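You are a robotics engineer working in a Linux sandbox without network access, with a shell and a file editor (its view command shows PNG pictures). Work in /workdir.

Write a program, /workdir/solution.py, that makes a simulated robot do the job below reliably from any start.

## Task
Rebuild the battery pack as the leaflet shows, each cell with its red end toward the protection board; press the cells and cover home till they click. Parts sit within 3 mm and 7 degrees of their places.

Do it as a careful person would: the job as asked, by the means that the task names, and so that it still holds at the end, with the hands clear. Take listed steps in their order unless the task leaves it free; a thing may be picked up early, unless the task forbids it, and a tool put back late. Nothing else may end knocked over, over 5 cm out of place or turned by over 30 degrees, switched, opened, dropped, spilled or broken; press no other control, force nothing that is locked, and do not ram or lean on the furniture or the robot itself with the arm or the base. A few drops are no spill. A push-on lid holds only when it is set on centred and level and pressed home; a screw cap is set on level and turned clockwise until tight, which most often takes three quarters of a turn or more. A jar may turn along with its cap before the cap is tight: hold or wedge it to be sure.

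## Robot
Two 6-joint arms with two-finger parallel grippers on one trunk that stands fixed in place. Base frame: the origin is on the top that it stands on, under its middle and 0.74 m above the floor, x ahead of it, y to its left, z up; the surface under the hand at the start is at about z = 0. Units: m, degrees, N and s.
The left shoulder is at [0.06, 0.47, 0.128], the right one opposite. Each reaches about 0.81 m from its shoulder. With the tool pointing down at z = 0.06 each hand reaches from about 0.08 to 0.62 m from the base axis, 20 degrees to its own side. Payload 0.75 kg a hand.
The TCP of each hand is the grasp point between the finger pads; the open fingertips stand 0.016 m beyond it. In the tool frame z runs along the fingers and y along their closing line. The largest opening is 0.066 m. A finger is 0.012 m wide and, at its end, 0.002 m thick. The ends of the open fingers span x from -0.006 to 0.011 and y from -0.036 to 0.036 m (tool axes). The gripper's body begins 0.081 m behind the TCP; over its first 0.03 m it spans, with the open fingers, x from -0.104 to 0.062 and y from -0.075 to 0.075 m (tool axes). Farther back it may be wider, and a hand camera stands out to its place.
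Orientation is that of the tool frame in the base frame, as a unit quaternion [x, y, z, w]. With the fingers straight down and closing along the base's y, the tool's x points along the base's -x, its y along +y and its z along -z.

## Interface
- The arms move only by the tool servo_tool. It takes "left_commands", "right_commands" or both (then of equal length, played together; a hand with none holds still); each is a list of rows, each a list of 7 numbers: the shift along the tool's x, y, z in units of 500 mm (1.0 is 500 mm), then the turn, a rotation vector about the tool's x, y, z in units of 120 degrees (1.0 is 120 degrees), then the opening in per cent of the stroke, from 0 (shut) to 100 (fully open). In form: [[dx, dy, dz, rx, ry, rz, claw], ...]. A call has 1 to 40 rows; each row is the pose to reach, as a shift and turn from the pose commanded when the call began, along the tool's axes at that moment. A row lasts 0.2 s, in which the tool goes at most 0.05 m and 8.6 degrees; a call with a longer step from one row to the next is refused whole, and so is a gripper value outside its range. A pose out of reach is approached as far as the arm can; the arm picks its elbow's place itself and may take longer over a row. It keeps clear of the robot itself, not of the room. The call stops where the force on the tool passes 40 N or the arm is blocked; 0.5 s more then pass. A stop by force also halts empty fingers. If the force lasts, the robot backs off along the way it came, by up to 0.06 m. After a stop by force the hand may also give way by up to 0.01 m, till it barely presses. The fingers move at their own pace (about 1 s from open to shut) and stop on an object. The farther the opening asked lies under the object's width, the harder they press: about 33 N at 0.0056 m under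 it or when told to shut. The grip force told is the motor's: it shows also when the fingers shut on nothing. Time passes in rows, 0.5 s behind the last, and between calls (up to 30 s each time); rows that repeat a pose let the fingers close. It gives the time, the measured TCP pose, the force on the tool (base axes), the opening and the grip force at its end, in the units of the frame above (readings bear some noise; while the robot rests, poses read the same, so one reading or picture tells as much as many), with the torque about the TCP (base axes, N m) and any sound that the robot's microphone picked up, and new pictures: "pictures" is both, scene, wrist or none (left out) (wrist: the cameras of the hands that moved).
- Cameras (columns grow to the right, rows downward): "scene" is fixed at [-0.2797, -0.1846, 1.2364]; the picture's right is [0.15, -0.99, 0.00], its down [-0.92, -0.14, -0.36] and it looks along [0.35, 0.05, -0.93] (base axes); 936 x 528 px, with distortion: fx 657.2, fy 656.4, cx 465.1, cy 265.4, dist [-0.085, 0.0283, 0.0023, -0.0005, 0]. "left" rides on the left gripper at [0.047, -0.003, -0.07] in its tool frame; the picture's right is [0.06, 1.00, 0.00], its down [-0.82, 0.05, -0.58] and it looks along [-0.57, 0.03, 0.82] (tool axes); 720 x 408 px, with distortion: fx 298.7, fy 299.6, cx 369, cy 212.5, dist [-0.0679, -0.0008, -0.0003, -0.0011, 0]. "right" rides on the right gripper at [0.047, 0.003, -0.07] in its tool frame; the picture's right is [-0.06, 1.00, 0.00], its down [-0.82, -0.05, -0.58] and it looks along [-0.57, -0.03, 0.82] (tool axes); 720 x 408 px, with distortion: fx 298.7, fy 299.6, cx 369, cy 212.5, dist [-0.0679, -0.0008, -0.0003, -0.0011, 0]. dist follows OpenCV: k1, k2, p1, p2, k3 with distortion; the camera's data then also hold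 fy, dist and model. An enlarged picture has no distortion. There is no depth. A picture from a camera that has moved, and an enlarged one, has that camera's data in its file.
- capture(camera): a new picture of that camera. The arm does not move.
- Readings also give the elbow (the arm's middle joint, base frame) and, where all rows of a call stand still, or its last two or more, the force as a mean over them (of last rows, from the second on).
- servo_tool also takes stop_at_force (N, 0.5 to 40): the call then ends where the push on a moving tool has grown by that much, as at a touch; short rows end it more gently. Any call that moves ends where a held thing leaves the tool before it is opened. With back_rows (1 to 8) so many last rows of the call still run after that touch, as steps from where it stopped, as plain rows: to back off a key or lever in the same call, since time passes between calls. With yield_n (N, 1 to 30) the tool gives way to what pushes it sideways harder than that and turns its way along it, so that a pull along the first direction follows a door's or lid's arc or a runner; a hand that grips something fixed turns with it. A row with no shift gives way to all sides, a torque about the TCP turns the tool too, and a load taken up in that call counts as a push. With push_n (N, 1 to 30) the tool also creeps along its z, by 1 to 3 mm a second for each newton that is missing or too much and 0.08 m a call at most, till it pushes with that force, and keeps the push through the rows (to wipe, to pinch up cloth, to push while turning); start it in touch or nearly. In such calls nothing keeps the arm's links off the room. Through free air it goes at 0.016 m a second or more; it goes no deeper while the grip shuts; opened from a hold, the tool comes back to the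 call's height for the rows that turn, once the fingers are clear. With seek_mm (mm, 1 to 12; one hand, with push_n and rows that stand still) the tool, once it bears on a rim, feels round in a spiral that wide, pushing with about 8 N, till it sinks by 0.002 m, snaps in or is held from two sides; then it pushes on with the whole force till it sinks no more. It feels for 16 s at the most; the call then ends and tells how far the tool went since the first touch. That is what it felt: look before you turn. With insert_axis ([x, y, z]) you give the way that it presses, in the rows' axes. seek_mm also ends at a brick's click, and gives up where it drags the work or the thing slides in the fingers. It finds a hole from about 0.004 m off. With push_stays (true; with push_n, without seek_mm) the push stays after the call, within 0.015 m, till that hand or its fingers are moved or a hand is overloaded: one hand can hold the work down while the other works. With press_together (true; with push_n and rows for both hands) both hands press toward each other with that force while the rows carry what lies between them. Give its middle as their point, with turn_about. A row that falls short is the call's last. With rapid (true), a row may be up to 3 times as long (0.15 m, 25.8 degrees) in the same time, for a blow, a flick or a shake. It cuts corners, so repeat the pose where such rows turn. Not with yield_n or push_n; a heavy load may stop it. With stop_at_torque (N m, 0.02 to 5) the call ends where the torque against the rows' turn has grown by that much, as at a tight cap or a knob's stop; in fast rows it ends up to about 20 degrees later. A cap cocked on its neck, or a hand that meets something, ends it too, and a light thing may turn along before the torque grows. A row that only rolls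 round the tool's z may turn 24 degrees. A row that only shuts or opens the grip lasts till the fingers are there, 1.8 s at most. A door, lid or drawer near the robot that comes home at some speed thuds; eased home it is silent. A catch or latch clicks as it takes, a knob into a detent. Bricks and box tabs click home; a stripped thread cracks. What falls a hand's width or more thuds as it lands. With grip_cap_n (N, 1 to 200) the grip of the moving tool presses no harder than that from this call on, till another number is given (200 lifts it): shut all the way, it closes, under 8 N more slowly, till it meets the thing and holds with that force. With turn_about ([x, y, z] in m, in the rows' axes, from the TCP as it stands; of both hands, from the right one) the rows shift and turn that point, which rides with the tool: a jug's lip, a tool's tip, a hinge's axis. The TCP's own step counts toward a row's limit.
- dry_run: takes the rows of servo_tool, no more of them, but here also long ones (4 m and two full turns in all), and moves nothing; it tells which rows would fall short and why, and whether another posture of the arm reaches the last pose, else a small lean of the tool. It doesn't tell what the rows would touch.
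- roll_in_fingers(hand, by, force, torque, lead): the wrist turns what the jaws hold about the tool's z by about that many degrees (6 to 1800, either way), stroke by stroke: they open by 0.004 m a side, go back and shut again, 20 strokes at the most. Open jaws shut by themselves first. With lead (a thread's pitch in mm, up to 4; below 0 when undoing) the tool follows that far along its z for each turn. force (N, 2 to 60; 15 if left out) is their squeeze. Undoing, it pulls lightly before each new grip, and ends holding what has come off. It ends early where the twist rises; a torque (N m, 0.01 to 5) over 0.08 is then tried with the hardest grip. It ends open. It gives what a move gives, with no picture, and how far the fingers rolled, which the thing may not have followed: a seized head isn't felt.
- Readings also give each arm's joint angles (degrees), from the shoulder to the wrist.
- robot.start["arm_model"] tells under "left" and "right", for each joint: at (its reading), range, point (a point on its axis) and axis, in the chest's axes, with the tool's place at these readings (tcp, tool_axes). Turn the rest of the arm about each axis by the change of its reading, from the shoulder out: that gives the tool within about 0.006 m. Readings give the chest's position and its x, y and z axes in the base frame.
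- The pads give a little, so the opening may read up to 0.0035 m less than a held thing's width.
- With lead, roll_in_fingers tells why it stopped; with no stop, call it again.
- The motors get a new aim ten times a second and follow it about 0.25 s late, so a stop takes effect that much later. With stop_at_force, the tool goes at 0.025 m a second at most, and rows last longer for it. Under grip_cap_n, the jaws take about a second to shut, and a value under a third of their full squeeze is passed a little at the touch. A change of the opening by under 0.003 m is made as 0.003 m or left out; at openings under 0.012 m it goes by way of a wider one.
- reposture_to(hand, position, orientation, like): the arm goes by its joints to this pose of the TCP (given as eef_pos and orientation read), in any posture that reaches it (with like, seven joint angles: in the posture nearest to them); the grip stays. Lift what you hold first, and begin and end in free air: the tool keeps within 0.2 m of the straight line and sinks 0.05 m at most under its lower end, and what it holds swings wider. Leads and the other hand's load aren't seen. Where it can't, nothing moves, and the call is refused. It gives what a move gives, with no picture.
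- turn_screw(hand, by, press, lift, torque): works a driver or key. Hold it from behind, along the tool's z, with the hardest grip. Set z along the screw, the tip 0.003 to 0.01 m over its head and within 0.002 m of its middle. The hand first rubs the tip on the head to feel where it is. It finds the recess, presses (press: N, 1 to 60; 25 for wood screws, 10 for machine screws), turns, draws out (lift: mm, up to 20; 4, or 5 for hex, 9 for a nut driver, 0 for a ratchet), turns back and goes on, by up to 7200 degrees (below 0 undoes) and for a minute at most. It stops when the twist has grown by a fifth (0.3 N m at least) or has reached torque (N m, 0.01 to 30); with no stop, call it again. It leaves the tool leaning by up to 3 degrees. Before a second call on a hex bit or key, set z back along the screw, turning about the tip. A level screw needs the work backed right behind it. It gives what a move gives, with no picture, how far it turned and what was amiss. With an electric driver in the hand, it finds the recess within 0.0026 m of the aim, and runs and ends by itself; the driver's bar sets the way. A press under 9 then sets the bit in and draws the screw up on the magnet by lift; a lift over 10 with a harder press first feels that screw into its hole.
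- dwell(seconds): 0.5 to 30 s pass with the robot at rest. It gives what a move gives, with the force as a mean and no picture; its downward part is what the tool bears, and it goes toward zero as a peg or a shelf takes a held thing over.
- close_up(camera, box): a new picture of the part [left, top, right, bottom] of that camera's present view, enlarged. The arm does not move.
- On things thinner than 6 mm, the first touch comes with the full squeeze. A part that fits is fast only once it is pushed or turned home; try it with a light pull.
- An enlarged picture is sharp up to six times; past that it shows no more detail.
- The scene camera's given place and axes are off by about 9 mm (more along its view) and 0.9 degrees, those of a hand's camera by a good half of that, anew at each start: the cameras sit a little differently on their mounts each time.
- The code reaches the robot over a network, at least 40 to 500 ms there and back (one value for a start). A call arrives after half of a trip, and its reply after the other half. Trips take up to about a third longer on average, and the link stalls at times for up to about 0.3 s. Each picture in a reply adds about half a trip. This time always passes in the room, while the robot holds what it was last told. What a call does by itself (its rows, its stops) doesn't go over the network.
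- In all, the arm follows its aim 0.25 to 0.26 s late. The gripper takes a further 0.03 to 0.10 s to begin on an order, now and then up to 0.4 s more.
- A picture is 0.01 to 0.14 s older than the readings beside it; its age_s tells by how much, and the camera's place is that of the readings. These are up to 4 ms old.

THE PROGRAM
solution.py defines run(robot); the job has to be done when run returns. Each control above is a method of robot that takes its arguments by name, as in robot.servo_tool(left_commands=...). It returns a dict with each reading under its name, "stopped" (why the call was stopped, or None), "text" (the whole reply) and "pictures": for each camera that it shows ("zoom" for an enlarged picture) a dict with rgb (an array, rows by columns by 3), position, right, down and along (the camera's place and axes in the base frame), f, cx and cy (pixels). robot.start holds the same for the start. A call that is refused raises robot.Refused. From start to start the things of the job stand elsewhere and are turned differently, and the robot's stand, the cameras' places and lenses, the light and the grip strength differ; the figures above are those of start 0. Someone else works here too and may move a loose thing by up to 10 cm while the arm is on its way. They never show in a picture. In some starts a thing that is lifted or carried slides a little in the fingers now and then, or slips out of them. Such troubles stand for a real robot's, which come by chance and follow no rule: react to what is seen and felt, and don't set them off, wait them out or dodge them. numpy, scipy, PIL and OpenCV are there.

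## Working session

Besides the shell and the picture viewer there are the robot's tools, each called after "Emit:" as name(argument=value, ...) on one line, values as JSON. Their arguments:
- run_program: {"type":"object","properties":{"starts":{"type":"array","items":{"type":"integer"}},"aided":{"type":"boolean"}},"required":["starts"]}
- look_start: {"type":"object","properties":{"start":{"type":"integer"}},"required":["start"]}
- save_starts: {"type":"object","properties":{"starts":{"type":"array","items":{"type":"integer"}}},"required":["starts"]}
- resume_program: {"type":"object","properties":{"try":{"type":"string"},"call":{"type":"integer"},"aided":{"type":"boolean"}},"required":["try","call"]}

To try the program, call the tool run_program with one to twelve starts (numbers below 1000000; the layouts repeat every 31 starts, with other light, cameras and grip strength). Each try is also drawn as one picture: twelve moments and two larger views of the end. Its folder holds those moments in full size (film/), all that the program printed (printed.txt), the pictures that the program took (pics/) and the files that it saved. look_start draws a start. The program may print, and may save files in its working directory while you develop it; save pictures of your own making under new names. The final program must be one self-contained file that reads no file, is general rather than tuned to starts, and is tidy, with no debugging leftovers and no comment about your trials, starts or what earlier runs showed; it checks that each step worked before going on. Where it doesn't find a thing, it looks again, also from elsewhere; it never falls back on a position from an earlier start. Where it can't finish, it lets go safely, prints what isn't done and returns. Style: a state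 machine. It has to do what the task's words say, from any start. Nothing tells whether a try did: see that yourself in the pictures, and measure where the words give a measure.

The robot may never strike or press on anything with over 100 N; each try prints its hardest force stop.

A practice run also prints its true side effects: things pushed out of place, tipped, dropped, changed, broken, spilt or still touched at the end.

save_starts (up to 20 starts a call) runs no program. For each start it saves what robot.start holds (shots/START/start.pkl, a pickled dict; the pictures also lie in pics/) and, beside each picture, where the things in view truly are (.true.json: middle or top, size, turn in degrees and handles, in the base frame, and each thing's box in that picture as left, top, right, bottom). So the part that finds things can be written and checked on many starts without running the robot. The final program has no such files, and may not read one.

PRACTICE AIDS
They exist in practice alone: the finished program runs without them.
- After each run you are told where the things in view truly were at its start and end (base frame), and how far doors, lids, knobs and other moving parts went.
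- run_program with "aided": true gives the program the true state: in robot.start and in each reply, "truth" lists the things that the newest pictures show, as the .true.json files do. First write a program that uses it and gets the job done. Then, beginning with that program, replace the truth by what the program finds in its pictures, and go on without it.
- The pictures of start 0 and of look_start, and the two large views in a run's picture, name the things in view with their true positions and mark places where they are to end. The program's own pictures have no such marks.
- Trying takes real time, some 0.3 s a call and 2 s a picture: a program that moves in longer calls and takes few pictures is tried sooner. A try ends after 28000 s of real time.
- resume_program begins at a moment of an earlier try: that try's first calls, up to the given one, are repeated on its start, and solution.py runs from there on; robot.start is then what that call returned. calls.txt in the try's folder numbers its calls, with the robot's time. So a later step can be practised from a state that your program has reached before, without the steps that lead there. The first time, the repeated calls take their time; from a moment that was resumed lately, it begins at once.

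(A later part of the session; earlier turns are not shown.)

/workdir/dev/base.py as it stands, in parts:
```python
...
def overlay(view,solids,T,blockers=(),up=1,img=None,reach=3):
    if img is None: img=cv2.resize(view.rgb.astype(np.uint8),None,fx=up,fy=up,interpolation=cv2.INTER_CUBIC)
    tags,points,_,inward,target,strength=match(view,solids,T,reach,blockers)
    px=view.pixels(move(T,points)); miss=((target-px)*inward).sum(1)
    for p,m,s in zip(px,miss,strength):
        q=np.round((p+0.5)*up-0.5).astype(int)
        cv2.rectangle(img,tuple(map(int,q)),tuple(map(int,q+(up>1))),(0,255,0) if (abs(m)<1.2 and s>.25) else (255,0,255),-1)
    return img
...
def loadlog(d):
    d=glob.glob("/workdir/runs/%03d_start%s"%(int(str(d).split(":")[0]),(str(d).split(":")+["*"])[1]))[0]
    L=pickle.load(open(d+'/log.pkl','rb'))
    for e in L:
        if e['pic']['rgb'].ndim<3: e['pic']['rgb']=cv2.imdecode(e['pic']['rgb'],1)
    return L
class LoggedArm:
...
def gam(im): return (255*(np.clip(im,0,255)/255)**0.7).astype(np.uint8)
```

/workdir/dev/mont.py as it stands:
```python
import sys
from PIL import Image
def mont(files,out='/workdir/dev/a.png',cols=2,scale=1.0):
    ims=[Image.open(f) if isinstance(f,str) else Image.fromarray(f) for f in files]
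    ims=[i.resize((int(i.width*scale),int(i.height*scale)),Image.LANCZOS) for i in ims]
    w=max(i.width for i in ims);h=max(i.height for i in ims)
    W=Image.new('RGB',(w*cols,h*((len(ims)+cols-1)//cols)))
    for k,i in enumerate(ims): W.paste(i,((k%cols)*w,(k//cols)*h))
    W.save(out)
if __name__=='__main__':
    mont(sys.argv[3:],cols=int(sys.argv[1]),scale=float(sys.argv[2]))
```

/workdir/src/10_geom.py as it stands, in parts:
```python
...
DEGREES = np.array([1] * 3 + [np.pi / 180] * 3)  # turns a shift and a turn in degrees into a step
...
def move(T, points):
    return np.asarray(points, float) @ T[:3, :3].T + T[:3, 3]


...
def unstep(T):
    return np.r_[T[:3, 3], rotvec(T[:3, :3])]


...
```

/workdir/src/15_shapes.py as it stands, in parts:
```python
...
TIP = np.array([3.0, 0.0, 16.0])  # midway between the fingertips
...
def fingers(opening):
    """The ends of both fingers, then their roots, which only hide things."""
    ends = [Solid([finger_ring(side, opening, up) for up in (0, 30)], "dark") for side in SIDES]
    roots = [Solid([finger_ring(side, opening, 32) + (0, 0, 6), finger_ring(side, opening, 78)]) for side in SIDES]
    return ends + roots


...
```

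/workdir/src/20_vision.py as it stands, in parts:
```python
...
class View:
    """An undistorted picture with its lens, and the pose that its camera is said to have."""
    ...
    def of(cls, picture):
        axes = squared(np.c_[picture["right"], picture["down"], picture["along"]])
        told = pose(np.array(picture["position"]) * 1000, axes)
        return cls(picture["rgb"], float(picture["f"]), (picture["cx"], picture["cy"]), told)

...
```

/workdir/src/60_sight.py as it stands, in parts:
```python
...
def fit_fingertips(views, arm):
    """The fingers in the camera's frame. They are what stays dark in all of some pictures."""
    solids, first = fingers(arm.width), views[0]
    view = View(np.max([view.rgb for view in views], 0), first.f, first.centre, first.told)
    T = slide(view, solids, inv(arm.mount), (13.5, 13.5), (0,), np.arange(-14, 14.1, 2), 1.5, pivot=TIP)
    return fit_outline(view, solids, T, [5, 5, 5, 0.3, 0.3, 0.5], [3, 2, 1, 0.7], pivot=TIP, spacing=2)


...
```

```bash
cd /workdir; cat src/20_vision*; cat dev/debug.py; cat dev/show.py; cat dev/base.py
```

```text
# ---------------------------------------------------------------- fitting outlines of known shapes to pictures

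# Colour measures: weights of the shares of red, green and blue, and of the brightness. Of a tint's measures, at least
# one is higher inside an outline than outside; the first is what shows from afar.
TINTS = {"red": [(1, -1, 0, 0)], "green": [(-0.5, 1, -0.5, 0)], "grey": [(-1, 0, 1, 0)], "bluish": [(-3, 0, 3, 0)],
         "beige": [(1, 0, -1, 0)], "dark": [(0, 0, 0, -0.2)], "light": [(0, 0, 0, 0.2)],
         "cream": [(0, 0, 0, 0.2), (0, 0, 0, -0.1), (0.5, -1, 0.5, 0)]}
# The least and the most that a step in a measure counts for in a search, where that is not the usual.
RISE, USUAL_RISE = {"red": (-0.1, 0.2), "grey": (-0.03, 0.06), "bluish": (-0.02, 0.07)}, (-0.04, 0.08)


class View:
    """An undistorted picture with its lens, and the pose that its camera is said to have."""

    def __init__(self, rgb, f, centre, told):
        self.rgb, self.f, self.centre, self.told = np.asarray(rgb, np.float32), f, np.array(centre, float), told
        self.size = np.array(self.rgb.shape[1::-1])
        self.smooth = cv2.GaussianBlur(self.rgb, (0, 0), 0.6)

    @classmethod
    def of(cls, picture):
        axes = squared(np.c_[picture["right"], picture["down"], picture["along"]])
        told = pose(np.array(picture["position"]) * 1000, axes)
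        return cls(picture["rgb"], float(picture["f"]), (picture["cx"], picture["cy"]), told)

    def pixels(self, points):
        return points[..., :2] / np.maximum(points[..., 2:], 1.0) * self.f + self.centre

    def holds(self, pixels, border=2):
        return ((pixels > border) & (pixels < self.size - 1 - border)).all(-1)

    def sample(self, pixels, image=None):
        grid = np.asarray(pixels, np.float32)
        return cv2.remap(self.smooth if image is None else image, grid[..., 0], grid[..., 1], cv2.INTER_LINEAR,
                         borderMode=cv2.BORDER_REPLICATE)

    def levelled(self, camera, area, height, grain):
        """The picture that the camera would take looking straight down on an area, at 'grain' mm to the pixel."""
        (left, right), (near, far) = area
        x, y = np.meshgrid(np.arange(left, right, grain), np.arange(far, near, -grain))
        seen = move(inv(camera), np.stack([x, y, np.full_like(x, height)], -1))
        blur = max(0.4 * grain * self.f / np.median(np.linalg.norm(seen, axis=-1)), 0.3)
        rgb = self.sample(self.pixels(seen), cv2.GaussianBlur(self.rgb, (0, 0), blur))
        eye = camera[:3, 3]
        centre = (eye[0] - left) / grain, (far - eye[1]) / grain
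        return View(rgb, (eye[2] - height) / grain, centre, pose(eye, turn(EX, 180)))


def close_up(robot, camera, points=None):
    """A camera's whole view without distortion, or the part that holds some points given in the camera's frame."""
    lens = robot.start["pictures"][camera]
    size = np.array(lens["rgb"].shape[1::-1], float)
    corner, part = np.zeros(2), size
    if points is not None:
        flat = np.clip(points[:, :2] / np.maximum(points[:, 2:], 10), -1.3, 1.3)
        flat *= 1 + lens.get("dist", [0])[0] * (flat ** 2).sum(1, keepdims=True)
        pixels = np.clip(flat * lens["f"] + (lens["cx"], lens["cy"]), 0, size)
        part = size * np.clip((np.ptp(pixels, axis=0) / size).max(), 1 / 6, 1)
        corner = np.clip((pixels.min(0) + pixels.max(0) - part) / 2, 0, size - part)
    box = [int(round(edge)) for edge in (*corner, *(corner + part))]
    return View.of(robot.close_up(camera=camera, box=box)["pictures"]["zoom"])


def measure(rgb, tint):
    total = rgb.sum(-1, keepdims=True)
    return np.concatenate([rgb / (total + 30), np.log(total + 40)], -1) @ np.array(TINTS[tint], np.float32).T


def outline(view, solids, T, blockers=(), spacing=4.0):
    """Points on the visible outlines of solids at pose T in the camera's frame: their solids' numbers, places, directions.

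    Blockers are solids in the camera's frame that may stand in the way."""
    eye = inv(T)[:3, 3]
    owner, points, tangents = [np.zeros(0, int)], [np.zeros((0, 3))], [np.zeros((0, 3))]
    for k, solid in enumerate(solids):
        pairs = solid.edges(eye) if solid.tint else []
        if not len(pairs):
            continue
        a, b = solid.corners[pairs[:, 0]], solid.corners[pairs[:, 1]]
        ends = move(T, a), move(T, b)
        length = np.linalg.norm(view.pixels(ends[0]) - view.pixels(ends[1]), axis=1)
        total = np.cumsum(np.minimum(length, 1200)) / spacing
        count = np.diff(np.r_[0, np.round(total)]).astype(int)
        edge = np.repeat(np.arange(len(pairs)), count)
        share = (np.arange(len(edge)) - np.repeat(np.cumsum(count) - count, count) + 0.5) / count[edge]
        owner.append(np.full(len(edge), k))
        points.append(a[edge] + share[:, None] * (b - a)[edge])
        tangents.append(((b - a) / np.linalg.norm(b - a, axis=1, keepdims=True))[edge])
    owner, points, tangents = map(np.concatenate, (owner, points, tangents))
    seen = move(T, points)
    keep = (seen[:, 2] > 20) & view.holds(view.pixels(seen), 4)
    owner, points, tangents, seen = owner[keep], points[keep], tangents[keep], seen[keep]
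    keep = np.ones(len(points), bool)
    for k, solid in enumerate(solids):
        if not solid.hollow:
            keep &= ~(solid.hides(eye, points, -0.05) & (owner != k))
    for solid in blockers:
        keep &= ~solid.hides(np.zeros(3), seen, 1.0)
    return owner[keep], points[keep], tangents[keep]


def inwards(view, solids, T, owner, points, tangents):
    """The pixels of outline points, and the direction in the picture that leads from each into its solid."""
    here = view.pixels(move(T, points))
    along = view.pixels(move(T, points + 0.1 * tangents)) - here
    inward = along[:, ::-1] * (1, -1) / (np.linalg.norm(along, axis=1, keepdims=True) + 1e-12)
    middles = np.array([s.rings[-1].mean(0) if s.only_top else s.middle for s in solids])
    return here, inward * np.sign(((view.pixels(move(T, middles))[owner] - here) * inward).sum(1))[:, None]


def match(view, solids, T, reach, blockers=(), spacing=4.0):
    """Looks across each outline point, up to 'reach' pixels, for the edge that belongs there."""
    owner, points, tangents = outline(view, solids, T, blockers, spacing)
    if not len(points):
        return owner, points, tangents, np.zeros((0, 2)), np.zeros((0, 2)), np.zeros(0)
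    here, inward = inwards(view, solids, T, owner, points, tangents)
    along = inward[:, ::-1] * (1, -1)
    half = int(np.ceil(reach)) + 2
    across = np.arange(-half, half + 1)
    line = here[:, None] + across[None, :, None] * inward[:, None]
    colours = sum(view.sample(line + s * along[:, None]) for s in (-1.5, 0.0, 1.5)) / 3
    rise = view.holds(line[:, 1:-1], 1).astype(np.float32)
    for tint in {solids[k].tint for k in set(owner)}:
        mine = np.array([s.tint == tint for s in solids])[owner]
        level = measure(colours[mine], tint)
        rise[mine] *= (level[:, 2:] - level[:, :-2]).max(-1)
    inner = rise[:, 1:-1]
    peak = (inner >= rise[:, :-2]) & (inner >= rise[:, 2:])
    best = np.argmax(np.minimum(inner, 0.2) * peak * np.exp(-0.5 * (across[2:-2] / reach) ** 2), 1)
    rows = np.arange(len(best))
    strength = np.clip((inner[rows, best] - 0.015) / 0.03, 0, 1) * peak[rows, best]
    near = colours[rows[:, None], np.clip(best[:, None] + np.arange(-1, 6), 0, 2 * half)]
    return owner, points, tangents, inward, here + (across[2:-2][best] + steepest(near))[:, None] * inward, strength


def steepest(colours):
    """Where, from the middle of seven samples across an edge, the one colour turns fastest into the other."""
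    mix = (colours * (colours[:, 5] - colours[:, 1])[:, None]).sum(-1)
    rise = mix[:, 2:] - mix[:, :-2]
    best = np.argmax(rise[:, 1:4], 1)
    low, top, high = (rise[np.arange(len(best)), best + k] for k in range(3))
    return best - 1 + np.clip(0.5 * (low - high) / np.minimum(low - 2 * top + high, -1e-9), -0.5, 0.5)


class Fit:
    """The pose of a shape in the camera's frame, which points of its outline were found, and how firm the pose is."""

    def __init__(self, T, found, owner, ends, hinge, firmness):
        self.T, self.found, self.owner, self.ends, self.hinge, self.firmness = T, found, owner, ends, hinge, firmness
        self.support = float(found.mean()) if len(found) else 0.0

    def good(self, support, count=40, among=slice(None)):
        return len(self.found[among]) >= count and self.found[among].mean() >= support

    def whole(self, support, count=40):
        """Whether the edges across the shape were found too; those along it fit just as well when it is shifted."""
        return self.good(support, count) and self.good(0.7 * support, 8, self.ends)


def fit_outline(view, solids, T, doubt, reaches, blockers=(), pivot=(0, 0, 0), spacing=4.0):
    """Refines a shape's pose. 'doubt' bounds it (mm and degrees, in the shape's axes about the pivot);
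    'reaches' are the search widths of the rounds, in mm at the pivot."""
    hinge, start = pose(pivot), T
    stiffness = np.diag(1 / (np.array(doubt, float) * DEGREES) ** 2)
    firmness = np.zeros((6, 6))
    for reach in reaches:
        width = max(reach * view.f / max(np.linalg.norm(move(T, pivot)), 60), 2.0)
        _, points, _, inward, target, strength = match(view, solids, T, width, blockers, spacing)
        for narrow in (1.0, 0.7, 0.5, 0.35, 0.35):
            seen = move(T, points)
            miss = ((target - view.pixels(seen)) * inward).sum(1)
            bound = max(width * narrow, 1.3)
            weight = strength * np.clip(1 - (miss / bound) ** 2, 0, 1) ** 2 / max(bound, 2.0) ** 2
            slope = np.c_[inward, -(inward * seen[:, :2]).sum(1) / seen[:, 2]] * (view.f / seen[:, 2:]) @ T[:3, :3]
            J = np.c_[slope, np.cross(points - pivot, slope)]
            firmness = J.T @ (J * weight[:, None])
            pull = J.T @ (weight * miss) - stiffness @ unstep(inv(start @ hinge) @ T @ hinge)
            T = T @ hinge @ step(np.linalg.solve(firmness + stiffness, pull)) @ inv(hinge)
    width = max(0.5 * view.f / max(np.linalg.norm(move(T, pivot)), 60), 1.2)
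    owner, points, tangents, inward, target, strength = match(view, solids, T, 2 * width, blockers, spacing)
    miss = ((target - view.pixels(move(T, points))) * inward).sum(1)
    return Fit(T, (np.abs(miss) < width) & (strength > 0.25), owner, np.abs(tangents[:, 0]) < 0.5, hinge, firmness)


def tint_maps(image, solids, blur):
    return {tint: cv2.split(cv2.GaussianBlur(measure(image, tint), (0, 0), blur))
            for tint in {s.tint for s in solids} if tint}


def probes(view, solids, T, width, blockers=(), spacing=8.0):
    """Outline points with the image offset that leads 'width' mm inward from each, and their tints."""
    owner, points, tangents = outline(view, solids, T, blockers, spacing)
    offsets = inwards(view, solids, T, owner, points, tangents)[1] * np.maximum(width * view.f / move(T, points)[:, 2:], 1.2)
    return points, offsets, np.array([s.tint for s in solids])[owner]


def slide(view, solids, T, shifts, turns=(0,), lifts=(0,), pitch=2.0, blockers=(), pivot=(0, 0, 0)):
    """Tries a shape at a grid of places round T (in its own x and y, up to 'shifts' mm) and gives the best."""
    pixel = view.f / max(np.linalg.norm(move(T, pivot)), 60)
    points, inward, tints = probes(view, solids, T, 0.8 * pitch, blockers, max(3 * pixel, 4))
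    if len(points) < 10:
        return T
    maps = tint_maps(view.rgb, solids, max(0.45 * pitch * pixel, 0.6))
    grid = np.stack(np.meshgrid(*[np.arange(-s, s + 0.01, pitch) for s in shifts], [0.0]), -1).reshape(-1, 3)
    best = (-np.inf, T)
    for angle in turns:
        for lift in lifts:
            base = T @ pose(np.add(pivot, (0, 0, lift)), turn(EZ, angle)) @ pose(np.negative(pivot))
            at = view.pixels(move(base, points)[None] + (grid @ base[:3, :3].T)[:, None])
            score = np.zeros(len(grid))
            for tint in set(tints):
                mine = tints == tint
                rise = np.max([view.sample(at[:, mine] + inward[mine], level) - view.sample(at[:, mine] - inward[mine], level)
                               for level in maps[tint]], 0)
                score += (np.clip(rise, -0.05, 0.15) * view.holds(at[:, mine])).sum(1)
            if score.max() > best[0]:
                best = (score.max(), base @ pose(grid[score.argmax()]))
    return best[1]


def hunt(view, camera, solids, area, height, grain, headings, count):
    """The likeliest poses of a shape that lies at some height in an area of the frame in which the camera is given."""
    pad = int(max(np.linalg.norm(solid.corners, axis=1).max() for solid in solids) * 1.7 / grain) + 3
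    (left, right), (near, far) = area
    flat = view.levelled(camera, np.add(area, (-pad * grain, pad * grain)), height, grain)
    maps = tint_maps(flat.rgb, solids, 0.7)
    columns, rows = flat.size - 2 * pad
    middle = left + columns // 2 * grain, far - rows // 2 * grain, height
    best, angles = np.zeros((rows, columns), np.float32), np.zeros((rows, columns))
    for angle in headings:
        T = inv(flat.told) @ pose(middle, turn(EZ, angle))
        points, inward, tints = probes(flat, solids, T, 1.3 * grain, spacing=2.5)
        at = flat.pixels(move(T, points)) - (columns // 2, rows // 2)
        pairs = np.clip(np.round(np.c_[at + inward, at - inward]), 0, 2 * pad).astype(int)
        score = np.ones_like(best)
        for tint, (level, *_) in maps.items():
            total, (least, most) = np.zeros_like(best), RISE.get(tint, USUAL_RISE)
            mine = pairs[tints == tint]
            mine = mine[::len(mine) // 40 + 1]
            for a, b, c, d in mine:
                total += np.clip(level[b:b + rows, a:a + columns] - level[d:d + rows, c:c + columns], least, most)
            score *= np.maximum(total, 0) / (max(len(mine), 1) * most)
        angles[score > best], best = angle, np.maximum(score, best)
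    peaks = np.argwhere((best == ndimage.maximum_filter(best, 7)) & (best > 0))
    peaks = peaks[np.argsort(-best[tuple(peaks.T)])[:count]]
    return [(best[row, column], pose((left + column * grain, far - row * grain, height), turn(EZ, angles[row, column])))
            for row, column in peaks]


# ================= dev logging (not part of the final program)
import pickle as _pk, re as _re, time as _time, traceback as _tb, io as _io
np.set_printoptions(precision=1, suppress=True, linewidth=200)
_LOG, _OUT, _J, _N, _T = [], [], [], [0], []
def _p(*a): _OUT.append(' '.join(x if isinstance(x, str) else ('%.2f' % x if isinstance(x, (float, np.floating)) else str(x)) for x in a))
def _xt(r): return [l for l in r['text'].split('\n') if not _re.match(r'(left|right)_(eef_pos|orientation|ft_force|moment|gripper_width|finger_force|joint angles|elbow|mean force):|time:|stops so far|chest |(left|right) joints allow', l)]
def _f(T): return '(%.1f %.1f %.1f|y%.1f p%.1f r%.1f)' % (*T[:3, 3], heading(T[:3, 0]), np.degrees(np.arcsin(T[2, 0])), np.degrees(np.arcsin(T[2, 1])))
def _h(T): return '(%.1f %.1f %.1f|t%.0f)' % (*move(T, TIP), tilt(T))
class _Robot:
    def __init__(s, r): s.r, s.start, s.Refused, s.last = r, r.start, r.Refused, None
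    def servo_tool(s, **k):
        _N[0] += 1
        if _N[0] > globals().get('MAX_CALLS', 750): raise RuntimeError('dev cap')
        try: t = _time.time(); r = s.r.servo_tool(**k); _T.append(('s', len(list(k.values())[0]), _time.time() - t, r['time']))
        except s.Refused as e: _p('   REFUSED', str(e)[:200]); raise
        s.last = r; side = list(k)[0].split('_')[0]; F = np.array(r[side + '_ft_force'])
        if _xt(r) or r['stopped'] or np.linalg.norm(F) > 22: _p('   ! call', _N[0], side, r['stopped'], str(_xt(r))[:260], F)
        return r
    def dry_run(s, **k):
        _N[0] += 1; t = _time.time(); r = s.r.dry_run(**k); _T.append(('d', len(list(k.values())[0]), _time.time() - t, 0))
        if 'short' in r['text']: _p('   dry', r['text'][:300])
        return r
    def close_up(s, **k):
        _N[0] += 1; t = _time.time(); r = s.r.close_up(**k); _T.append((k['camera'], r['pictures']['zoom']['f'], _time.time() - t, 0)); p = dict(r['pictures']['zoom']); p['rgb'] = cv2.imencode('.jpg', np.ascontiguousarray(p['rgb']), [1, 96, cv2.IMWRITE_JPEG_SAMPLING_FACTOR, cv2.IMWRITE_JPEG_SAMPLING_FACTOR_444])[1]
        e = dict(name=_STATE[0], camera=k['camera'], pic=p, truth=r.get('truth'), scene=_J[0].scene, base=_J[0].arms[0].base)
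        for a in _J[0].arms:
            if a.side == k['camera']: e.update(q=a.q, w=a.width, tool=a.tool(), mount=a.mount, hold=_J[0].hold)
        e['placed'] = [(x.kind.name, x.T) for x in _J[0].bench.placed()]; e['loose'] = [(x.kind.name, x.T) for x in _J[0].bench.loose]
        if _J[0].plan: e['part'] = (_J[0].plan.part.kind.name, _J[0].plan.part.T)
        _LOG.append(e); _p('   pic', len(_LOG) - 1, k['camera'], 'f%.0f' % p['f']); return r
_STATE = ['']
def _wrap_state(name):
    fn = getattr(Job, name)
    def w(s):
        _STATE[0] = name; t = _time.process_time(); _p('>', name, 'call', _N[0]); nxt = fn(s)
        if name == 'choose' and s.plan: _p('   plan', s.plan.seat.name, s.plan.arm.side, s.plan.cost, _f(s.plan.part.T), _h(s.plan.grasp), 'try', s.plan.seat.tries, 'twist', s.plan.twist)
        if name in ('survey', 'search', 'look_around'): _p('   loose', *[x.kind.name[:2] + _f(x.T) for x in s.bench.loose])
        if name == 'approach' and s.plan: _p('   plan', s.plan.arm.side, s.plan.cost, _h(s.plan.grasp))
        if name == 'grasp': _p('   width', s.plan.arm.width, 'held', _f(inv(s.hold)) if s.hold is not None else None)
        if name == 'calibrate': _p('   x', s.calibration.x, 'res', np.abs(s.calibration.misses(s.calibration.x)[30:]).max())
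        _SEQ.append(name); _CPU[name] = _CPU.get(name, 0) + _time.process_time() - t
        return nxt
    setattr(Job, name, w)
_SEQ, _CPU = [], {}
for _n in 'begin scout survey calibrate search choose reconsider inspect take_aim approach look_around grasp carry lay back_off press check recover finish'.split():
    if hasattr(Job, _n): _wrap_state(_n)
_kc = Job.keep_centred
def _kc2(s, shell, tol):
    r = _kc(s, shell, tol)
    if r is not shell: _p('   RECENTRED', _f(shell))
    return r
Job.keep_centred = _kc2
_fo = fit_outline; _FITS = []
def fit_outline(*a, **k):
    f = _fo(*a, **k); _FITS.append(f); return f
def _wrap_fn(name, show):
    fn = globals()[name]
    def w(*a, **k):
        _FITS.clear(); r = fn(*a, **k); _p('  ', name, show(r, *a), *['%.2f/%d(e%.2f/%d)' % (f.support, len(f.found), f.found[f.ends].mean() if f.ends.any() else 0, f.ends.sum()) for f in _FITS[:6]]); return r
    globals()[name] = w
_o = lambda r, *a: None if r is None else _f(r)
_wrap_fn('refine_part', _o); _wrap_fn('refine_held', _o); _wrap_fn('find_fixture', _o); _wrap_fn('find_shell', _o)
_wrap_fn('fit_shell', lambda r, v, arm, *a: unstep(inv(r.hinge) @ arm.camera() @ r.T @ r.hinge) / DEGREES)
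_wrap_fn('fit_fingertips', lambda r, *a: move(r.T, TIP)); _wrap_fn('find_seated', lambda r, v, c, seat, b: '%s %s %s' % (seat.holds(r), seat.name, _f(c @ _FITS[-1].T)))
def _wrap_arm(name, show):
    fn = getattr(Arm, name)
    def w(s, *a, **k):
        r = fn(s, *a, **k); _p('     ', name, r, *show(s, *a)); return r
    setattr(Arm, name, w)
_F = lambda s: np.array((_J[0].robot.last or _J[0].robot.start)[s.side + '_ft_force'])
_wrap_arm('settle', lambda s, T, *a: (move(s.tool(), TIP) - move(T, TIP), gap(s.tool(), T)[1]))
_wrap_arm('glide', lambda s, *T: (_h(s.tool()), move(s.tool(), TIP) - move(T[-1], TIP), _F(s)))
_wrap_arm('grip', lambda s, o: (o, s.width, _h(s.tool())))
_wrap_arm('lead_for', lambda s, o: (o, _h(s.tool()), _F(s)))
def run(robot):
    t0 = _time.time(); j = Job(_Robot(robot)); _J.append(j)
    if 'STOP_AT' in globals(): setattr(Job, STOP_AT, lambda s: s.finish)
    try: j.run()
    except Exception: _p(_tb.format_exc()); print(_tb.format_exc()[-300:])
    finally:
        _p('cpu', str({k: round(v) for k, v in _CPU.items()}))
        open('log.txt', 'w').write('\n'.join(_OUT) + '\n'); _pk.dump(_LOG, open('log.pkl', 'wb')); _pk.dump((t0, _time.time(), _T), open('time.pkl', 'wb'))
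        print(''.join(x[:2] + ' ' for x in _SEQ if x not in ('grasp', 'carry', 'lay', 'approach')), len(_LOG), 'pics', _N[0], 'calls')
from base import *
L=loadlog(sys.argv[1])
if len(sys.argv)==2: print([(i,e['name']) for i,e in enumerate(L)]); sys.exit()
mont([(255*(L[int(a)]['pic']['rgb']/255)**0.7).astype(np.uint8) for a in sys.argv[2:]])
import glob,pickle,sys,time,json,os
def load(upto='99'):
    src=''.join(open(f).read() for f in sorted(glob.glob('/workdir/src/*.py')) if os.path.basename(f)[:2]<=upto)
    g={}; exec(compile(src,'solution','exec'),g); return g
globals().update({k:v for k,v in load(os.environ.get('UPTO','99')).items() if k!='__builtins__'})
np.set_printoptions(precision=2,suppress=True,linewidth=170)
from PIL import Image
sys.path.insert(0,'/workdir/dev')
from mont import mont
def overlay(view,solids,T,blockers=(),up=1,img=None,reach=3):
    if img is None: img=cv2.resize(view.rgb.astype(np.uint8),None,fx=up,fy=up,interpolation=cv2.INTER_CUBIC)
    tags,points,_,inward,target,strength=match(view,solids,T,reach,blockers)
    px=view.pixels(move(T,points)); miss=((target-px)*inward).sum(1)
    for p,m,s in zip(px,miss,strength):
        q=np.round((p+0.5)*up-0.5).astype(int)
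        cv2.rectangle(img,tuple(map(int,q)),tuple(map(int,q+(up>1))),(0,255,0) if (abs(m)<1.2 and s>.25) else (255,0,255),-1)
    return img
def undist(p):
    K=np.array([[p['f'],0,p['cx']],[0,p.get('fy',p['f']),p['cy']],[0,0,1]]); K2=K.copy(); K2[1,1]=p['f']
    q=dict(p); q['rgb']=cv2.undistort(np.ascontiguousarray(p['rgb']),K,np.array(p['dist']),None,K2); return View.of(q)
def loadlog(d):
    d=glob.glob("/workdir/runs/%03d_start%s"%(int(str(d).split(":")[0]),(str(d).split(":")+["*"])[1]))[0]
    L=pickle.load(open(d+'/log.pkl','rb'))
    for e in L:
        if e['pic']['rgb'].ndim<3: e['pic']['rgb']=cv2.imdecode(e['pic']['rgb'],1)
    return L
class LoggedArm:
    def __init__(s,e): s.e=e; s.mount=e['mount']; s.width=e['w']
    def camera(s): return s.e['tool']@s.mount
    def tool(s): return s.e['tool']
    def blinds(s): return [x.at(inv(s.mount)) for x in fingers(s.width)]
KINDS={k.name:k for k in (CELLS,PCBS,COVERS)} if 'COVERS' in globals() else {}
def gam(im): return (255*(np.clip(im,0,255)/255)**0.7).astype(np.uint8)
```

```bash
cd /workdir; sed -n 1,75p runs/024_start700045/log.txt | cut -c1-260
```

```text
> begin call 0
      glide True (264.6 -478.9 236.9|t1) [-2.4  1.1  2.9] [3.6 2.2 2.6]
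      glide True (404.7 479.6 229.2|t1) [-2.3 -0.4 -4.8] [-5.9 -0.7 -3.1]
   pic 0 scene f992
   find_shell (323.9 -106.2 3.3|y-89.6 p-0.0 r-0.1) 0.60/773(e0.52/308) 0.40/785(e0.17/312) 0.34/807(e0.07/314)
> survey call 3
   pic 1 scene f808
   find_fixture (2.0 148.9 -0.0|y0.1 p0.0 r-0.0) 0.62/278(e0.75/131)
   find_fixture (-374.4 102.2 -0.0|y0.1 p0.0 r0.0) 0.42/233(e0.70/89)
   pic 2 scene f1078
   find_shell (-2.3 -1.9 1.8|y0.2 p-0.1 r-0.0) 0.62/844(e0.54/344) 0.40/859(e0.15/344) 0.31/887(e0.08/347)
   loose ce(-138.0 -91.3 14.0|y115.8 p0.1 r0.0) ce(180.7 -68.2 14.1|y-57.1 p0.1 r-0.0) ce(52.6 -202.5 9.0|y-30.0 p0.0 r-0.0) ce(-230.3 -21.6 9.1|y-90.1 p0.1 r0.0) ce(-63.9 -107.5 14.1|y36.0 p0.0 r0.0) ce(-170.4 103.1 14.1|y26.7 p-0.0 r0.0) co(20.2 88.3 4.5|y0.
> calibrate call 5
   pic 3 right f228
   fit_fingertips [ -0.7 -15.5  92.9] 0.68/170(e0.71/147)
   fit_shell [  4.5   6.2 -10.4  -1.8  -2.   -2.5] 0.96/554(e0.80/104)
   pic 4 right f228
   fit_fingertips [ -0.5 -15.4  92.9] 0.70/170(e0.73/147)
   fit_shell [ 0.2 -2.7  0.4 -0.2 -0.5  0.2] 0.88/590(e0.75/130)
   pic 5 right f228
   fit_fingertips [ -0.3 -15.1  92.3] 0.81/172(e0.87/149)
   fit_shell [ 2.1  0.5  1.4  0.4  0.4 -0.4] 0.96/752(e0.82/132)
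   pic 6 right f228
   fit_fingertips [ -0.4 -15.3  92.1] 0.78/175(e0.82/152)
   fit_shell [-2.3  3.  -0.7  0.1 -0.4 -0.1] 0.94/522(e0.70/108)
   pic 7 right f228
   fit_fingertips [ -3.8 -18.1 102.2] 0.78/147(e0.74/127)
   fit_shell [-11.9   9.9   0.3   4.5   4.8  -0.1] 0.91/514(e0.74/154)
   x [-8.  -6.   0.6 -0.1 -0.  -0.5  0.4 -1.  -0.4  0.9 -0.8 -2.2 -0.9  1.8  3.2  0.1  1.5  0.3  0.   0.   0.   0.   0.   0.   0.   0.   0.   0.   0.   0. ] res 14.96
> calibrate call 21
   pic 8 left f228
   fit_fingertips [  3.  -14.6  88.4] 1.00/183(e1.00/159)
   fit_shell [ 3.4  5.  -1.4  0.7 -0.3 -2.2] 0.94/491(e0.74/89)
   pic 9 left f228
   fit_fingertips [  3.  -14.6  88.4] 1.00/183(e1.00/159)
   fit_shell [-0.1 -0.9 -0.3  0.8 -0.2  0.2] 0.90/442(e0.73/112)
   pic 10 left f228
   fit_fingertips [  3.  -14.6  88.3] 1.00/183(e1.00/159)
   fit_shell [ 0.2  0.3  1.   0.7 -0.5 -0.4] 0.84/374(e0.52/96)
   pic 11 left f228
   fit_fingertips [  3.  -14.7  88.2] 1.00/184(e1.00/160)
   fit_shell [ 1.   0.9 -0.1 -0.5 -0.2  0.3] 0.94/525(e0.77/111)
   pic 12 left f228
   fit_fingertips [  3.  -14.7  88.2] 1.00/185(e1.00/161)
   fit_shell [ 1.2 -0.5  0.2 -0.3  0.2 -0. ] 0.89/509(e0.83/183)
   x [-11.5  -8.    0.6  -0.1  -0.    0.2   0.1  -1.   -0.3   0.9  -0.9  -2.   -0.8   1.8   3.    0.1   1.5   0.3  -0.5   0.1  -0.3   1.    0.5   0.9  -4.6   1.    7.   -0.8   0.4   0.2] res 14.56
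> search call 40
   pic 13 left f228
   pic 14 left f228
   pic 15 left f228
   pic 16 left f228
   pic 17 left f228
   pic 18 left f228
   pic 19 right f228
   loose ce(-138.0 -91.3 14.0|y115.8 p0.1 r0.0) ce(180.7 -68.2 14.1|y-57.1 p0.1 r-0.0) ce(52.6 -202.5 9.0|y-30.0 p0.0 r-0.0) ce(-230.3 -21.6 9.1|y-90.1 p0.1 r0.0) ce(-63.9 -107.5 14.1|y36.0 p0.0 r0.0) ce(-170.4 103.1 14.1|y26.7 p-0.0 r0.0) co(20.2 88.3 4.5|y0.
> choose call 68
   plan protection board right 0.03 (237.1 -134.0 -0.6|y-77.5 p0.5 r-0.0) (237.1 -134.0 8.4|t0) try 1 twist 0
> approach call 68
   pic 20 right f612
   refine_part (233.4 -133.5 0.0|y-75.5 p-0.9 r0.9) 1.00/338(e1.00/117)
   plan right 0.36 (233.3 -133.6 9.0|t1)
> grasp call 73
      glide True (234.4 -133.5 30.3|t1) [1.3 0.5 1.3] [ 1.8 -0.6  2.2]
      settle True [-0.1  0.2 -1. ] 0.53
      glide True (233.9 -132.6 8.6|t1) [ 0.6  1.  -0.4] [1.  1.9 2.6]
      settle True [ 0.6  1.  -0.4] 0.35
      grip True 0 7.80 (233.8 -132.6 8.2|t1)
      glide True (234.7 -135.5 53.7|t1) [ 0.8 -2.9  0.5] [ 0.   1.2 -3.4]
   width 7.80 held (2.2 -0.0 24.2|y179.9 p0.2 r0.2)
> carry call 80
   pic 21 right f370
   refine_held (1.9 -2.4 28.3|y179.3 p-1.7 r-1.1) 0.85/169(e0.80/82)
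   fit_shell [-1.1 -0.2  0.7  0.4 -0.6 -0. ] 0.32/582(e0.13/245)
   fit_shell [-5.3 -1.1 -1.2  0.9 -0.2 -0.1] 0.74/462(e0.84/199)
   fit_shell [-5.3 -1.1 -1.2  0.9 -0.2 -0.1] 0.74/462(e0.84/199)
```

```bash
cd /workdir; grep -n "" runs/024_start91/log.txt | sed -n '/> choose call 275/,$p' | cut -c1-260 | head -80; ls runs/024_start700045 runs/024_start700045/pics | head -40
```

```text
303:> choose call 275
304:   plan cell 3 of the near row left 29.31 (5.0 -187.2 9.1|y-151.9 p-0.0 r0.0) (5.0 -187.2 9.1|t48) try 1 twist 0
305:> approach call 275
306:   pic 30 left f491
307:   refine_part None 0.02/242(e0.05/73) 0.02/249(e0.08/75) 0.00/195(e0.00/58) 0.02/238(e0.07/76) 0.02/244(e0.09/69)
308:   plan left 29.31 (5.0 -187.2 9.1|t48)
309:> look_around call 278
310:      glide True (-10.7 -158.5 78.2|t48) [-2.8 -0.8 -1.9] [-1.3  0.4 -4.1]
311:   pic 31 left f228
312:   loose co(19.8 88.3 4.6|y0.2 p-0.4 r-0.1)
313:> survey call 280
314:   pic 32 scene f704
315:   find_shell (-0.7 -0.3 1.6|y0.0 p-0.2 r-0.1) 0.81/897(e0.83/304) 0.39/915(e0.06/310) 0.35/861(e0.05/294)
316:   loose ce(-43.0 -259.7 9.1|y-104.3 p-0.1 r0.0) co(19.8 88.2 4.6|y0.2 p-0.3 r-0.1)
317:> search call 283
318:   loose ce(-43.0 -259.7 9.1|y-104.3 p-0.1 r0.0) co(19.8 88.2 4.6|y0.2 p-0.3 r-0.1)
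319:> choose call 283
320:   plan cell 3 of the near row right inf (-43.0 -259.7 9.1|y-104.3 p-0.1 r0.0) (-48.3 -263.0 5.9|t63) try 2 twist 0
321:> reconsider call 283
322:> choose call 283
323:   plan cell 3 of the near row right inf (-43.0 -259.7 9.1|y-104.3 p-0.1 r0.0) (-48.3 -263.0 5.9|t63) try 3 twist 0
324:> reconsider call 283
325:> choose call 283
326:   plan cell 3 of the near row right inf (-43.0 -259.7 9.1|y-104.3 p-0.1 r0.0) (-48.3 -263.0 5.9|t63) try 4 twist 0
327:> reconsider call 283
328:> choose call 283
329:   plan cell 3 of the near row right inf (-43.0 -259.7 9.1|y-104.3 p-0.1 r0.0) (-48.3 -263.0 5.9|t63) try 5 twist 0
330:> reconsider call 283
331:> choose call 283
332:   plan cell 3 of the near row right inf (-43.0 -259.7 9.1|y-104.3 p-0.1 r0.0) (-48.3 -263.0 5.9|t63) try 6 twist 0
333:> reconsider call 283
334:> choose call 283
335:   plan cell 3 of the near row right inf (-43.0 -259.7 9.1|y-104.3 p-0.1 r0.0) (-48.3 -263.0 5.9|t63) try 7 twist 0
336:> reconsider call 283
337:> choose call 283
338:   plan cell 3 of the near row right inf (-43.0 -259.7 9.1|y-104.3 p-0.1 r0.0) (-48.3 -263.0 5.9|t63) try 8 twist 0
339:> reconsider call 283
340:> choose call 283
341:   plan cell 3 of the near row right inf (-43.0 -259.7 9.1|y-104.3 p-0.1 r0.0) (-48.3 -263.0 5.9|t63) try 9 twist 0
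342:> reconsider call 283
343:> choose call 283
344:   plan cell 3 of the near row right inf (-43.0 -259.7 9.1|y-104.3 p-0.1 r0.0) (-48.3 -263.0 5.9|t63) try 10 twist 0
345:> reconsider call 283
346:> choose call 283
347:   plan cell 3 of the near row right inf (-43.0 -259.7 9.1|y-104.3 p-0.1 r0.0) (-48.3 -263.0 5.9|t63) try 11 twist 0
348:> reconsider call 283
349:> choose call 283
350:   plan cell 3 of the near row right inf (-43.0 -259.7 9.1|y-104.3 p-0.1 r0.0) (-48.3 -263.0 5.9|t63) try 12 twist 0
351:> reconsider call 283
352:> choose call 283
353:   plan cell 3 of the near row right inf (-43.0 -259.7 9.1|y-104.3 p-0.1 r0.0) (-48.3 -263.0 5.9|t63) try 13 twist 0
354:> finish call 283
355:cpu {'begin': 0, 'survey': 5, 'calibrate': 7, 'search': 0, 'choose': 53, 'approach': 14, 'grasp': 0, 'carry': 1, 'recover': 1, 'lay': 0, 'check': 0, 'press': 0, 'look_around': 0, 'reconsider': 0, 'finish': 0}
runs/024_start700045:
calls.txt
film
film.png
log.pkl
log.txt
pics
printed.txt
solution.py
time.pkl

runs/024_start700045/pics:
000_left.json
000_left.png
000_right.json
000_right.png
000_scene.json
000_scene.png
003_zoom.json
003_zoom.png
004_zoom.json
004_zoom.png
005_zoom.json
005_zoom.png
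010_zoom.json
010_zoom.png
013_zoom.json
013_zoom.png
017_zoom.json
017_zoom.png
020_zoom.json
020_zoom.png
025_zoom.json
025_zoom.png
033_zoom.json
033_zoom.png
037_zoom.json
037_zoom.png
041_zoom.json
041_zoom.png
```

```bash
cd /workdir/dev; cat mont.py; cat > t40.py <<'E'
from base import *
L=loadlog('24:700045')
ims=[]
for i in (3,4,5,6,7,8):
    ims.append(gam(L[i]['pic']['rgb']))
mont(ims)
E
python t40.py; sed -n 1,40p ../runs/024_start700045/calls.txt | cut -c1-200
```

```text
import sys
from PIL import Image
def mont(files,out='/workdir/dev/a.png',cols=2,scale=1.0):
    ims=[Image.open(f) if isinstance(f,str) else Image.fromarray(f) for f in files]
    ims=[i.resize((int(i.width*scale),int(i.height*scale)),Image.LANCZOS) for i in ims]
    w=max(i.width for i in ims);h=max(i.height for i in ims)
    W=Image.new('RGB',(w*cols,h*((len(ims)+cols-1)//cols)))
    for k,i in enumerate(ims): W.paste(i,((k%cols)*w,(k//cols)*h))
    W.save(out)
if __name__=='__main__':
    mont(sys.argv[3:],cols=int(sys.argv[1]),scale=float(sys.argv[2]))
1 2.6 s servo_tool
2 4.0 s servo_tool
3 4.1 s close_up
4 4.4 s close_up
5 6.3 s close_up
6 7.7 s dry_run
7 12.1 s servo_tool
8 12.2 s close_up
9 14.0 s dry_run
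10 16.0 s servo_tool
11 16.2 s close_up
12 16.6 s dry_run
13 19.0 s servo_tool
14 19.1 s close_up
15 19.7 s dry_run
16 22.3 s servo_tool
17 22.4 s close_up
18 22.8 s dry_run
19 26.8 s servo_tool
20 30.8 s servo_tool
21 30.9 s close_up
22 34.1 s servo_tool
23 36.7 s servo_tool
24 36.8 s dry_run
25 39.9 s servo_tool
26 42.9 s servo_tool
27 43.0 s close_up
28 44.9 s dry_run
29 46.9 s servo_tool
30 47.0 s close_up
31 47.5 s dry_run
32 50.1 s servo_tool
33 50.2 s close_up
34 50.9 s dry_run
35 53.5 s servo_tool
36 53.6 s close_up
37 54.3 s dry_run
38 58.3 s servo_tool
39 62.3 s servo_tool
40 62.4 s close_up
```

View /workdir/dev/a.png

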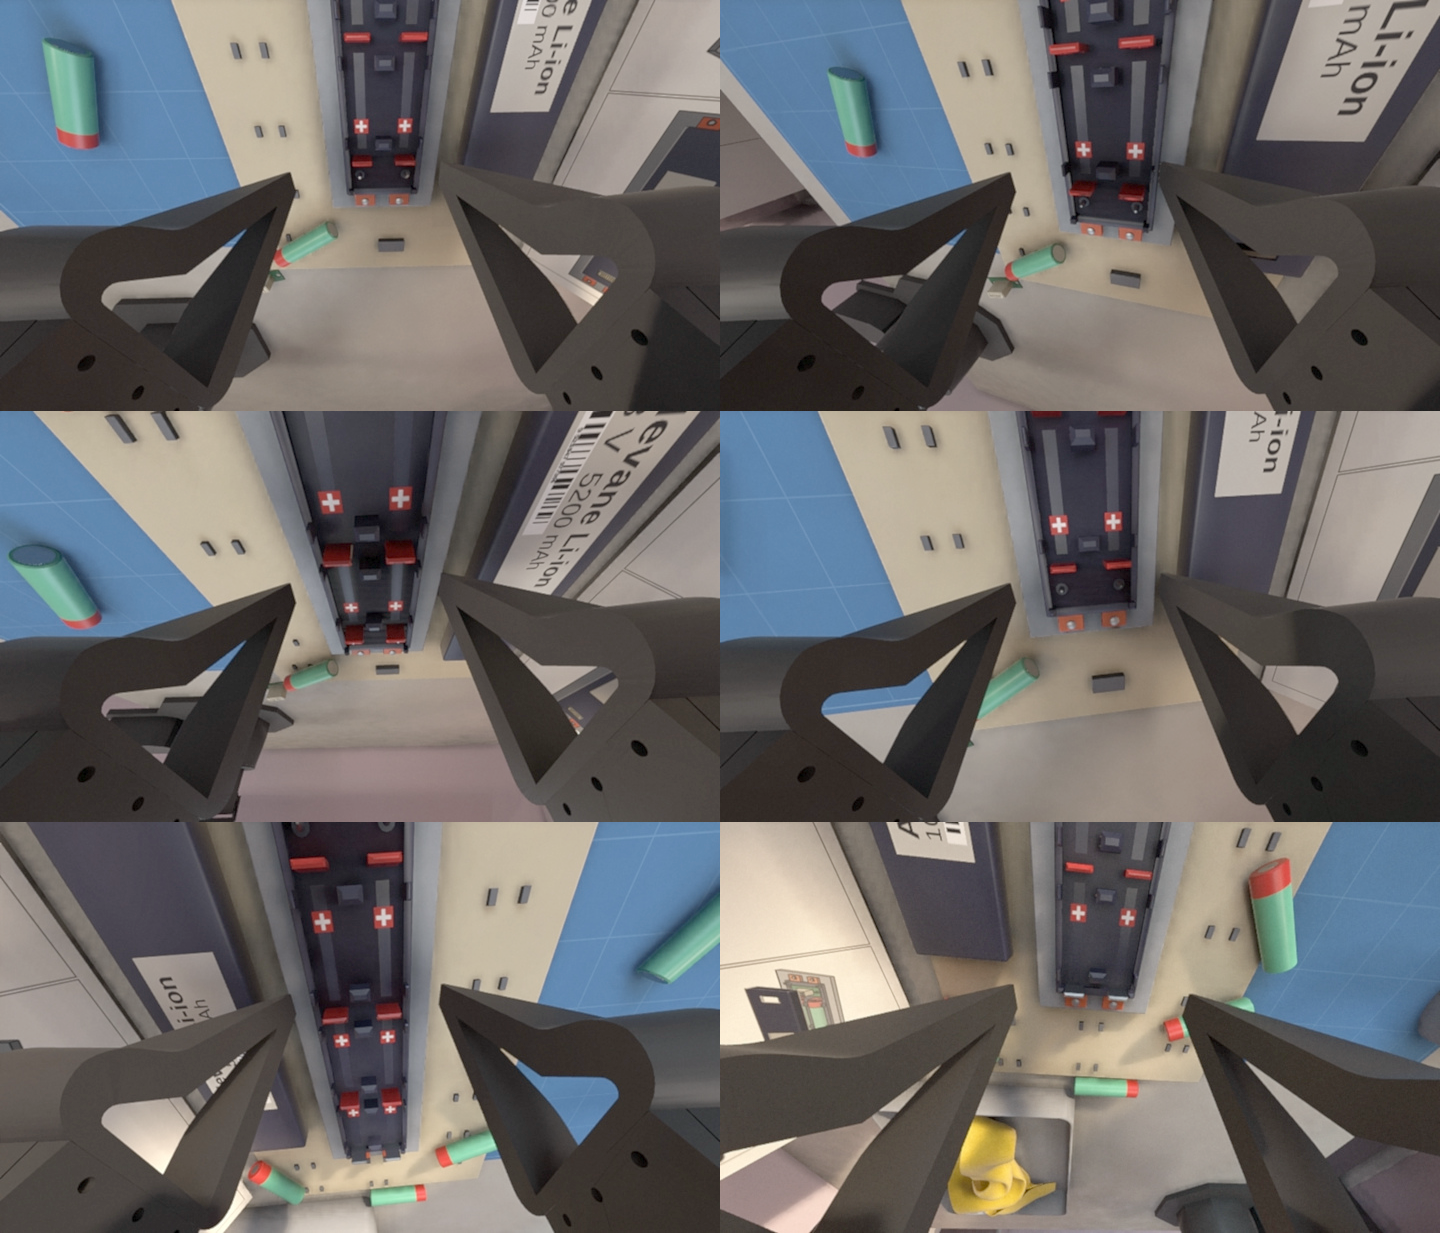

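```bash
cd /workdir/dev; cat ../runs/024_start700045/pics/000_right.json; echo; cat ../runs/024_start700045/pics/000_left.json; echo; cat t39.py; cat > t40.py <<'E'
from base import *
L=loadlog('24:700045')
for i in (3,7,8,12):
    e=L[i]; print(e['camera'], e['mount'], e['w'])
E
python t40.py; python mont.py 2 1 ../runs/024_start700045/pics/000_right.png ../runs/024_start700045/pics/000_left.png ../start0/pics/000_right.png ../start0/pics/000_left.png
```

```text
{"position": [0.2585, -0.2843, 0.3786], "right": [0.0563, 0.9983, -0.0126], "down": [0.8249, -0.0394, 0.5638], "along": [0.5625, -0.0421, -0.8258], "f": 298.7, "cx": 369.0, "cy": 212.5, "fy": 299.6, "dist": [-0.0679, -0.0008, -0.0003, -0.0011, 0], "model": "radial", "age_s": 0.05}
{"position": [0.3481, 0.4689, 0.2723], "right": [-0.0547, 0.9985, 0.0012], "down": [0.8286, 0.0446, 0.558], "along": [0.557, 0.0316, -0.8299], "f": 298.7, "cx": 369.0, "cy": 212.5, "fy": 299.6, "dist": [-0.0679, -0.0008, -0.0003, -0.0011, 0], "model": "radial", "age_s": 0.039}
from base import *
for n in sorted(int(d) for d in os.listdir('../shots')):
    s=pickle.load(open(f'../shots/{n}/start.pkl','rb')); p=s['pictures']['scene']
    print('%6d L%2d'%(n,n%31),np.array(p['position']),np.array(p['along']),'f%.0f'%p['f'],p['rgb'].shape[:2],'R',np.round(np.array(s['right_eef_pos'])*1000),'%.0f'%s['right_joint angles'][3],'L',np.round(np.array(s['left_eef_pos'])*1000),'%.0f'%s['left_joint angles'][3])
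right [[ -0.06  -0.82  -0.57  47.43]
 [  1.    -0.05  -0.04   2.2 ]
 [  0.    -0.57   0.82 -70.67]
 [  0.     0.     0.     1.  ]] 66.0
right [[ -0.06  -0.79  -0.6   46.88]
 [  1.    -0.03  -0.05   4.29]
 [  0.02  -0.61   0.79 -66.61]
 [  0.     0.     0.     1.  ]] 66.0
left [[  0.06  -0.82  -0.57  47.65]
 [  1.     0.05   0.03  -1.63]
 [  0.    -0.57   0.82 -69.36]
 [  0.     0.     0.     1.  ]] 66.0
left [[  0.06  -0.81  -0.58  42.39]
 [  1.     0.05   0.04  -5.73]
 [ -0.    -0.58   0.81 -64.2 ]
 [  0.     0.     0.     1.  ]] 66.0
```

View /workdir/dev/a.png

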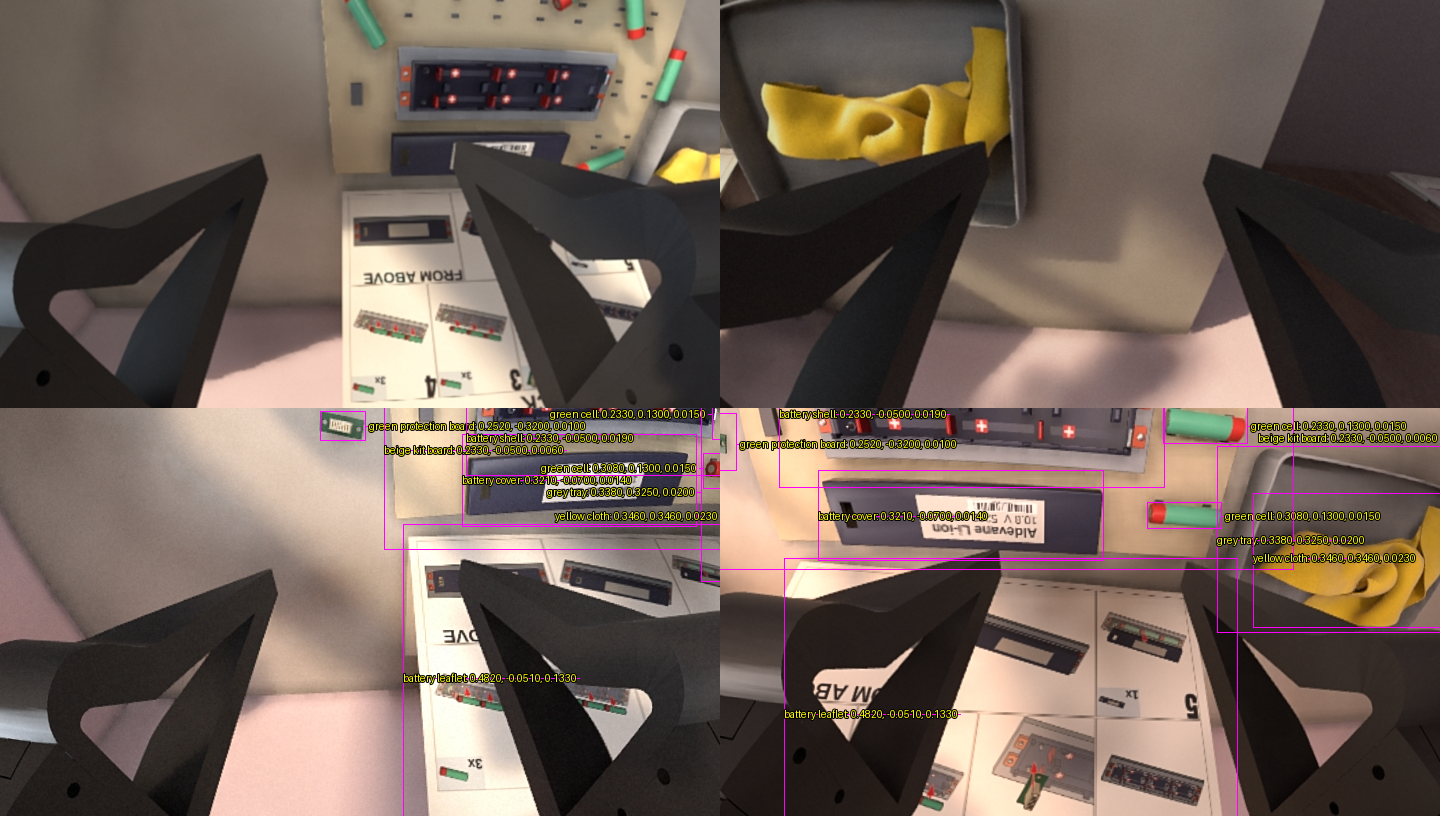

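```bash
cd /workdir/dev; cat > t40.py <<'E'
from base import *
L=loadlog('24:700045')
views=[View.of(L[i]['pic']) for i in range(3,8)]
ims=[]
for n,e in ((3,L[5]),(5,L[7])):
    arm=LoggedArm(e)
    fit=fit_fingertips(views[:n],arm)
    v=View(np.max([view.rgb for view in views[:n]], 0), views[0].f, views[0].centre, views[0].told)
    print(fit.support,len(fit.found),move(fit.T,TIP),unstep(arm.mount@fit.T)/DEGREES)
    im=overlay(v,fingers(66),fit.T,up=4,img=cv2.resize(gam(v.rgb),None,fx=4,fy=4,interpolation=cv2.INTER_CUBIC))
    ims.append(im[560:1200,800:2200])
mont(ims,cols=1)
E
python t40.py
```

```text
0.813953488372093 172 [ -0.31 -15.08  92.29] [ 0.11  0.23 -0.73  0.03 -0.    0.31]
0.7755102040816326 147 [ -3.77 -18.12 102.12] [-3.29 -3.74  9.47  0.21  0.   -0.79]
```

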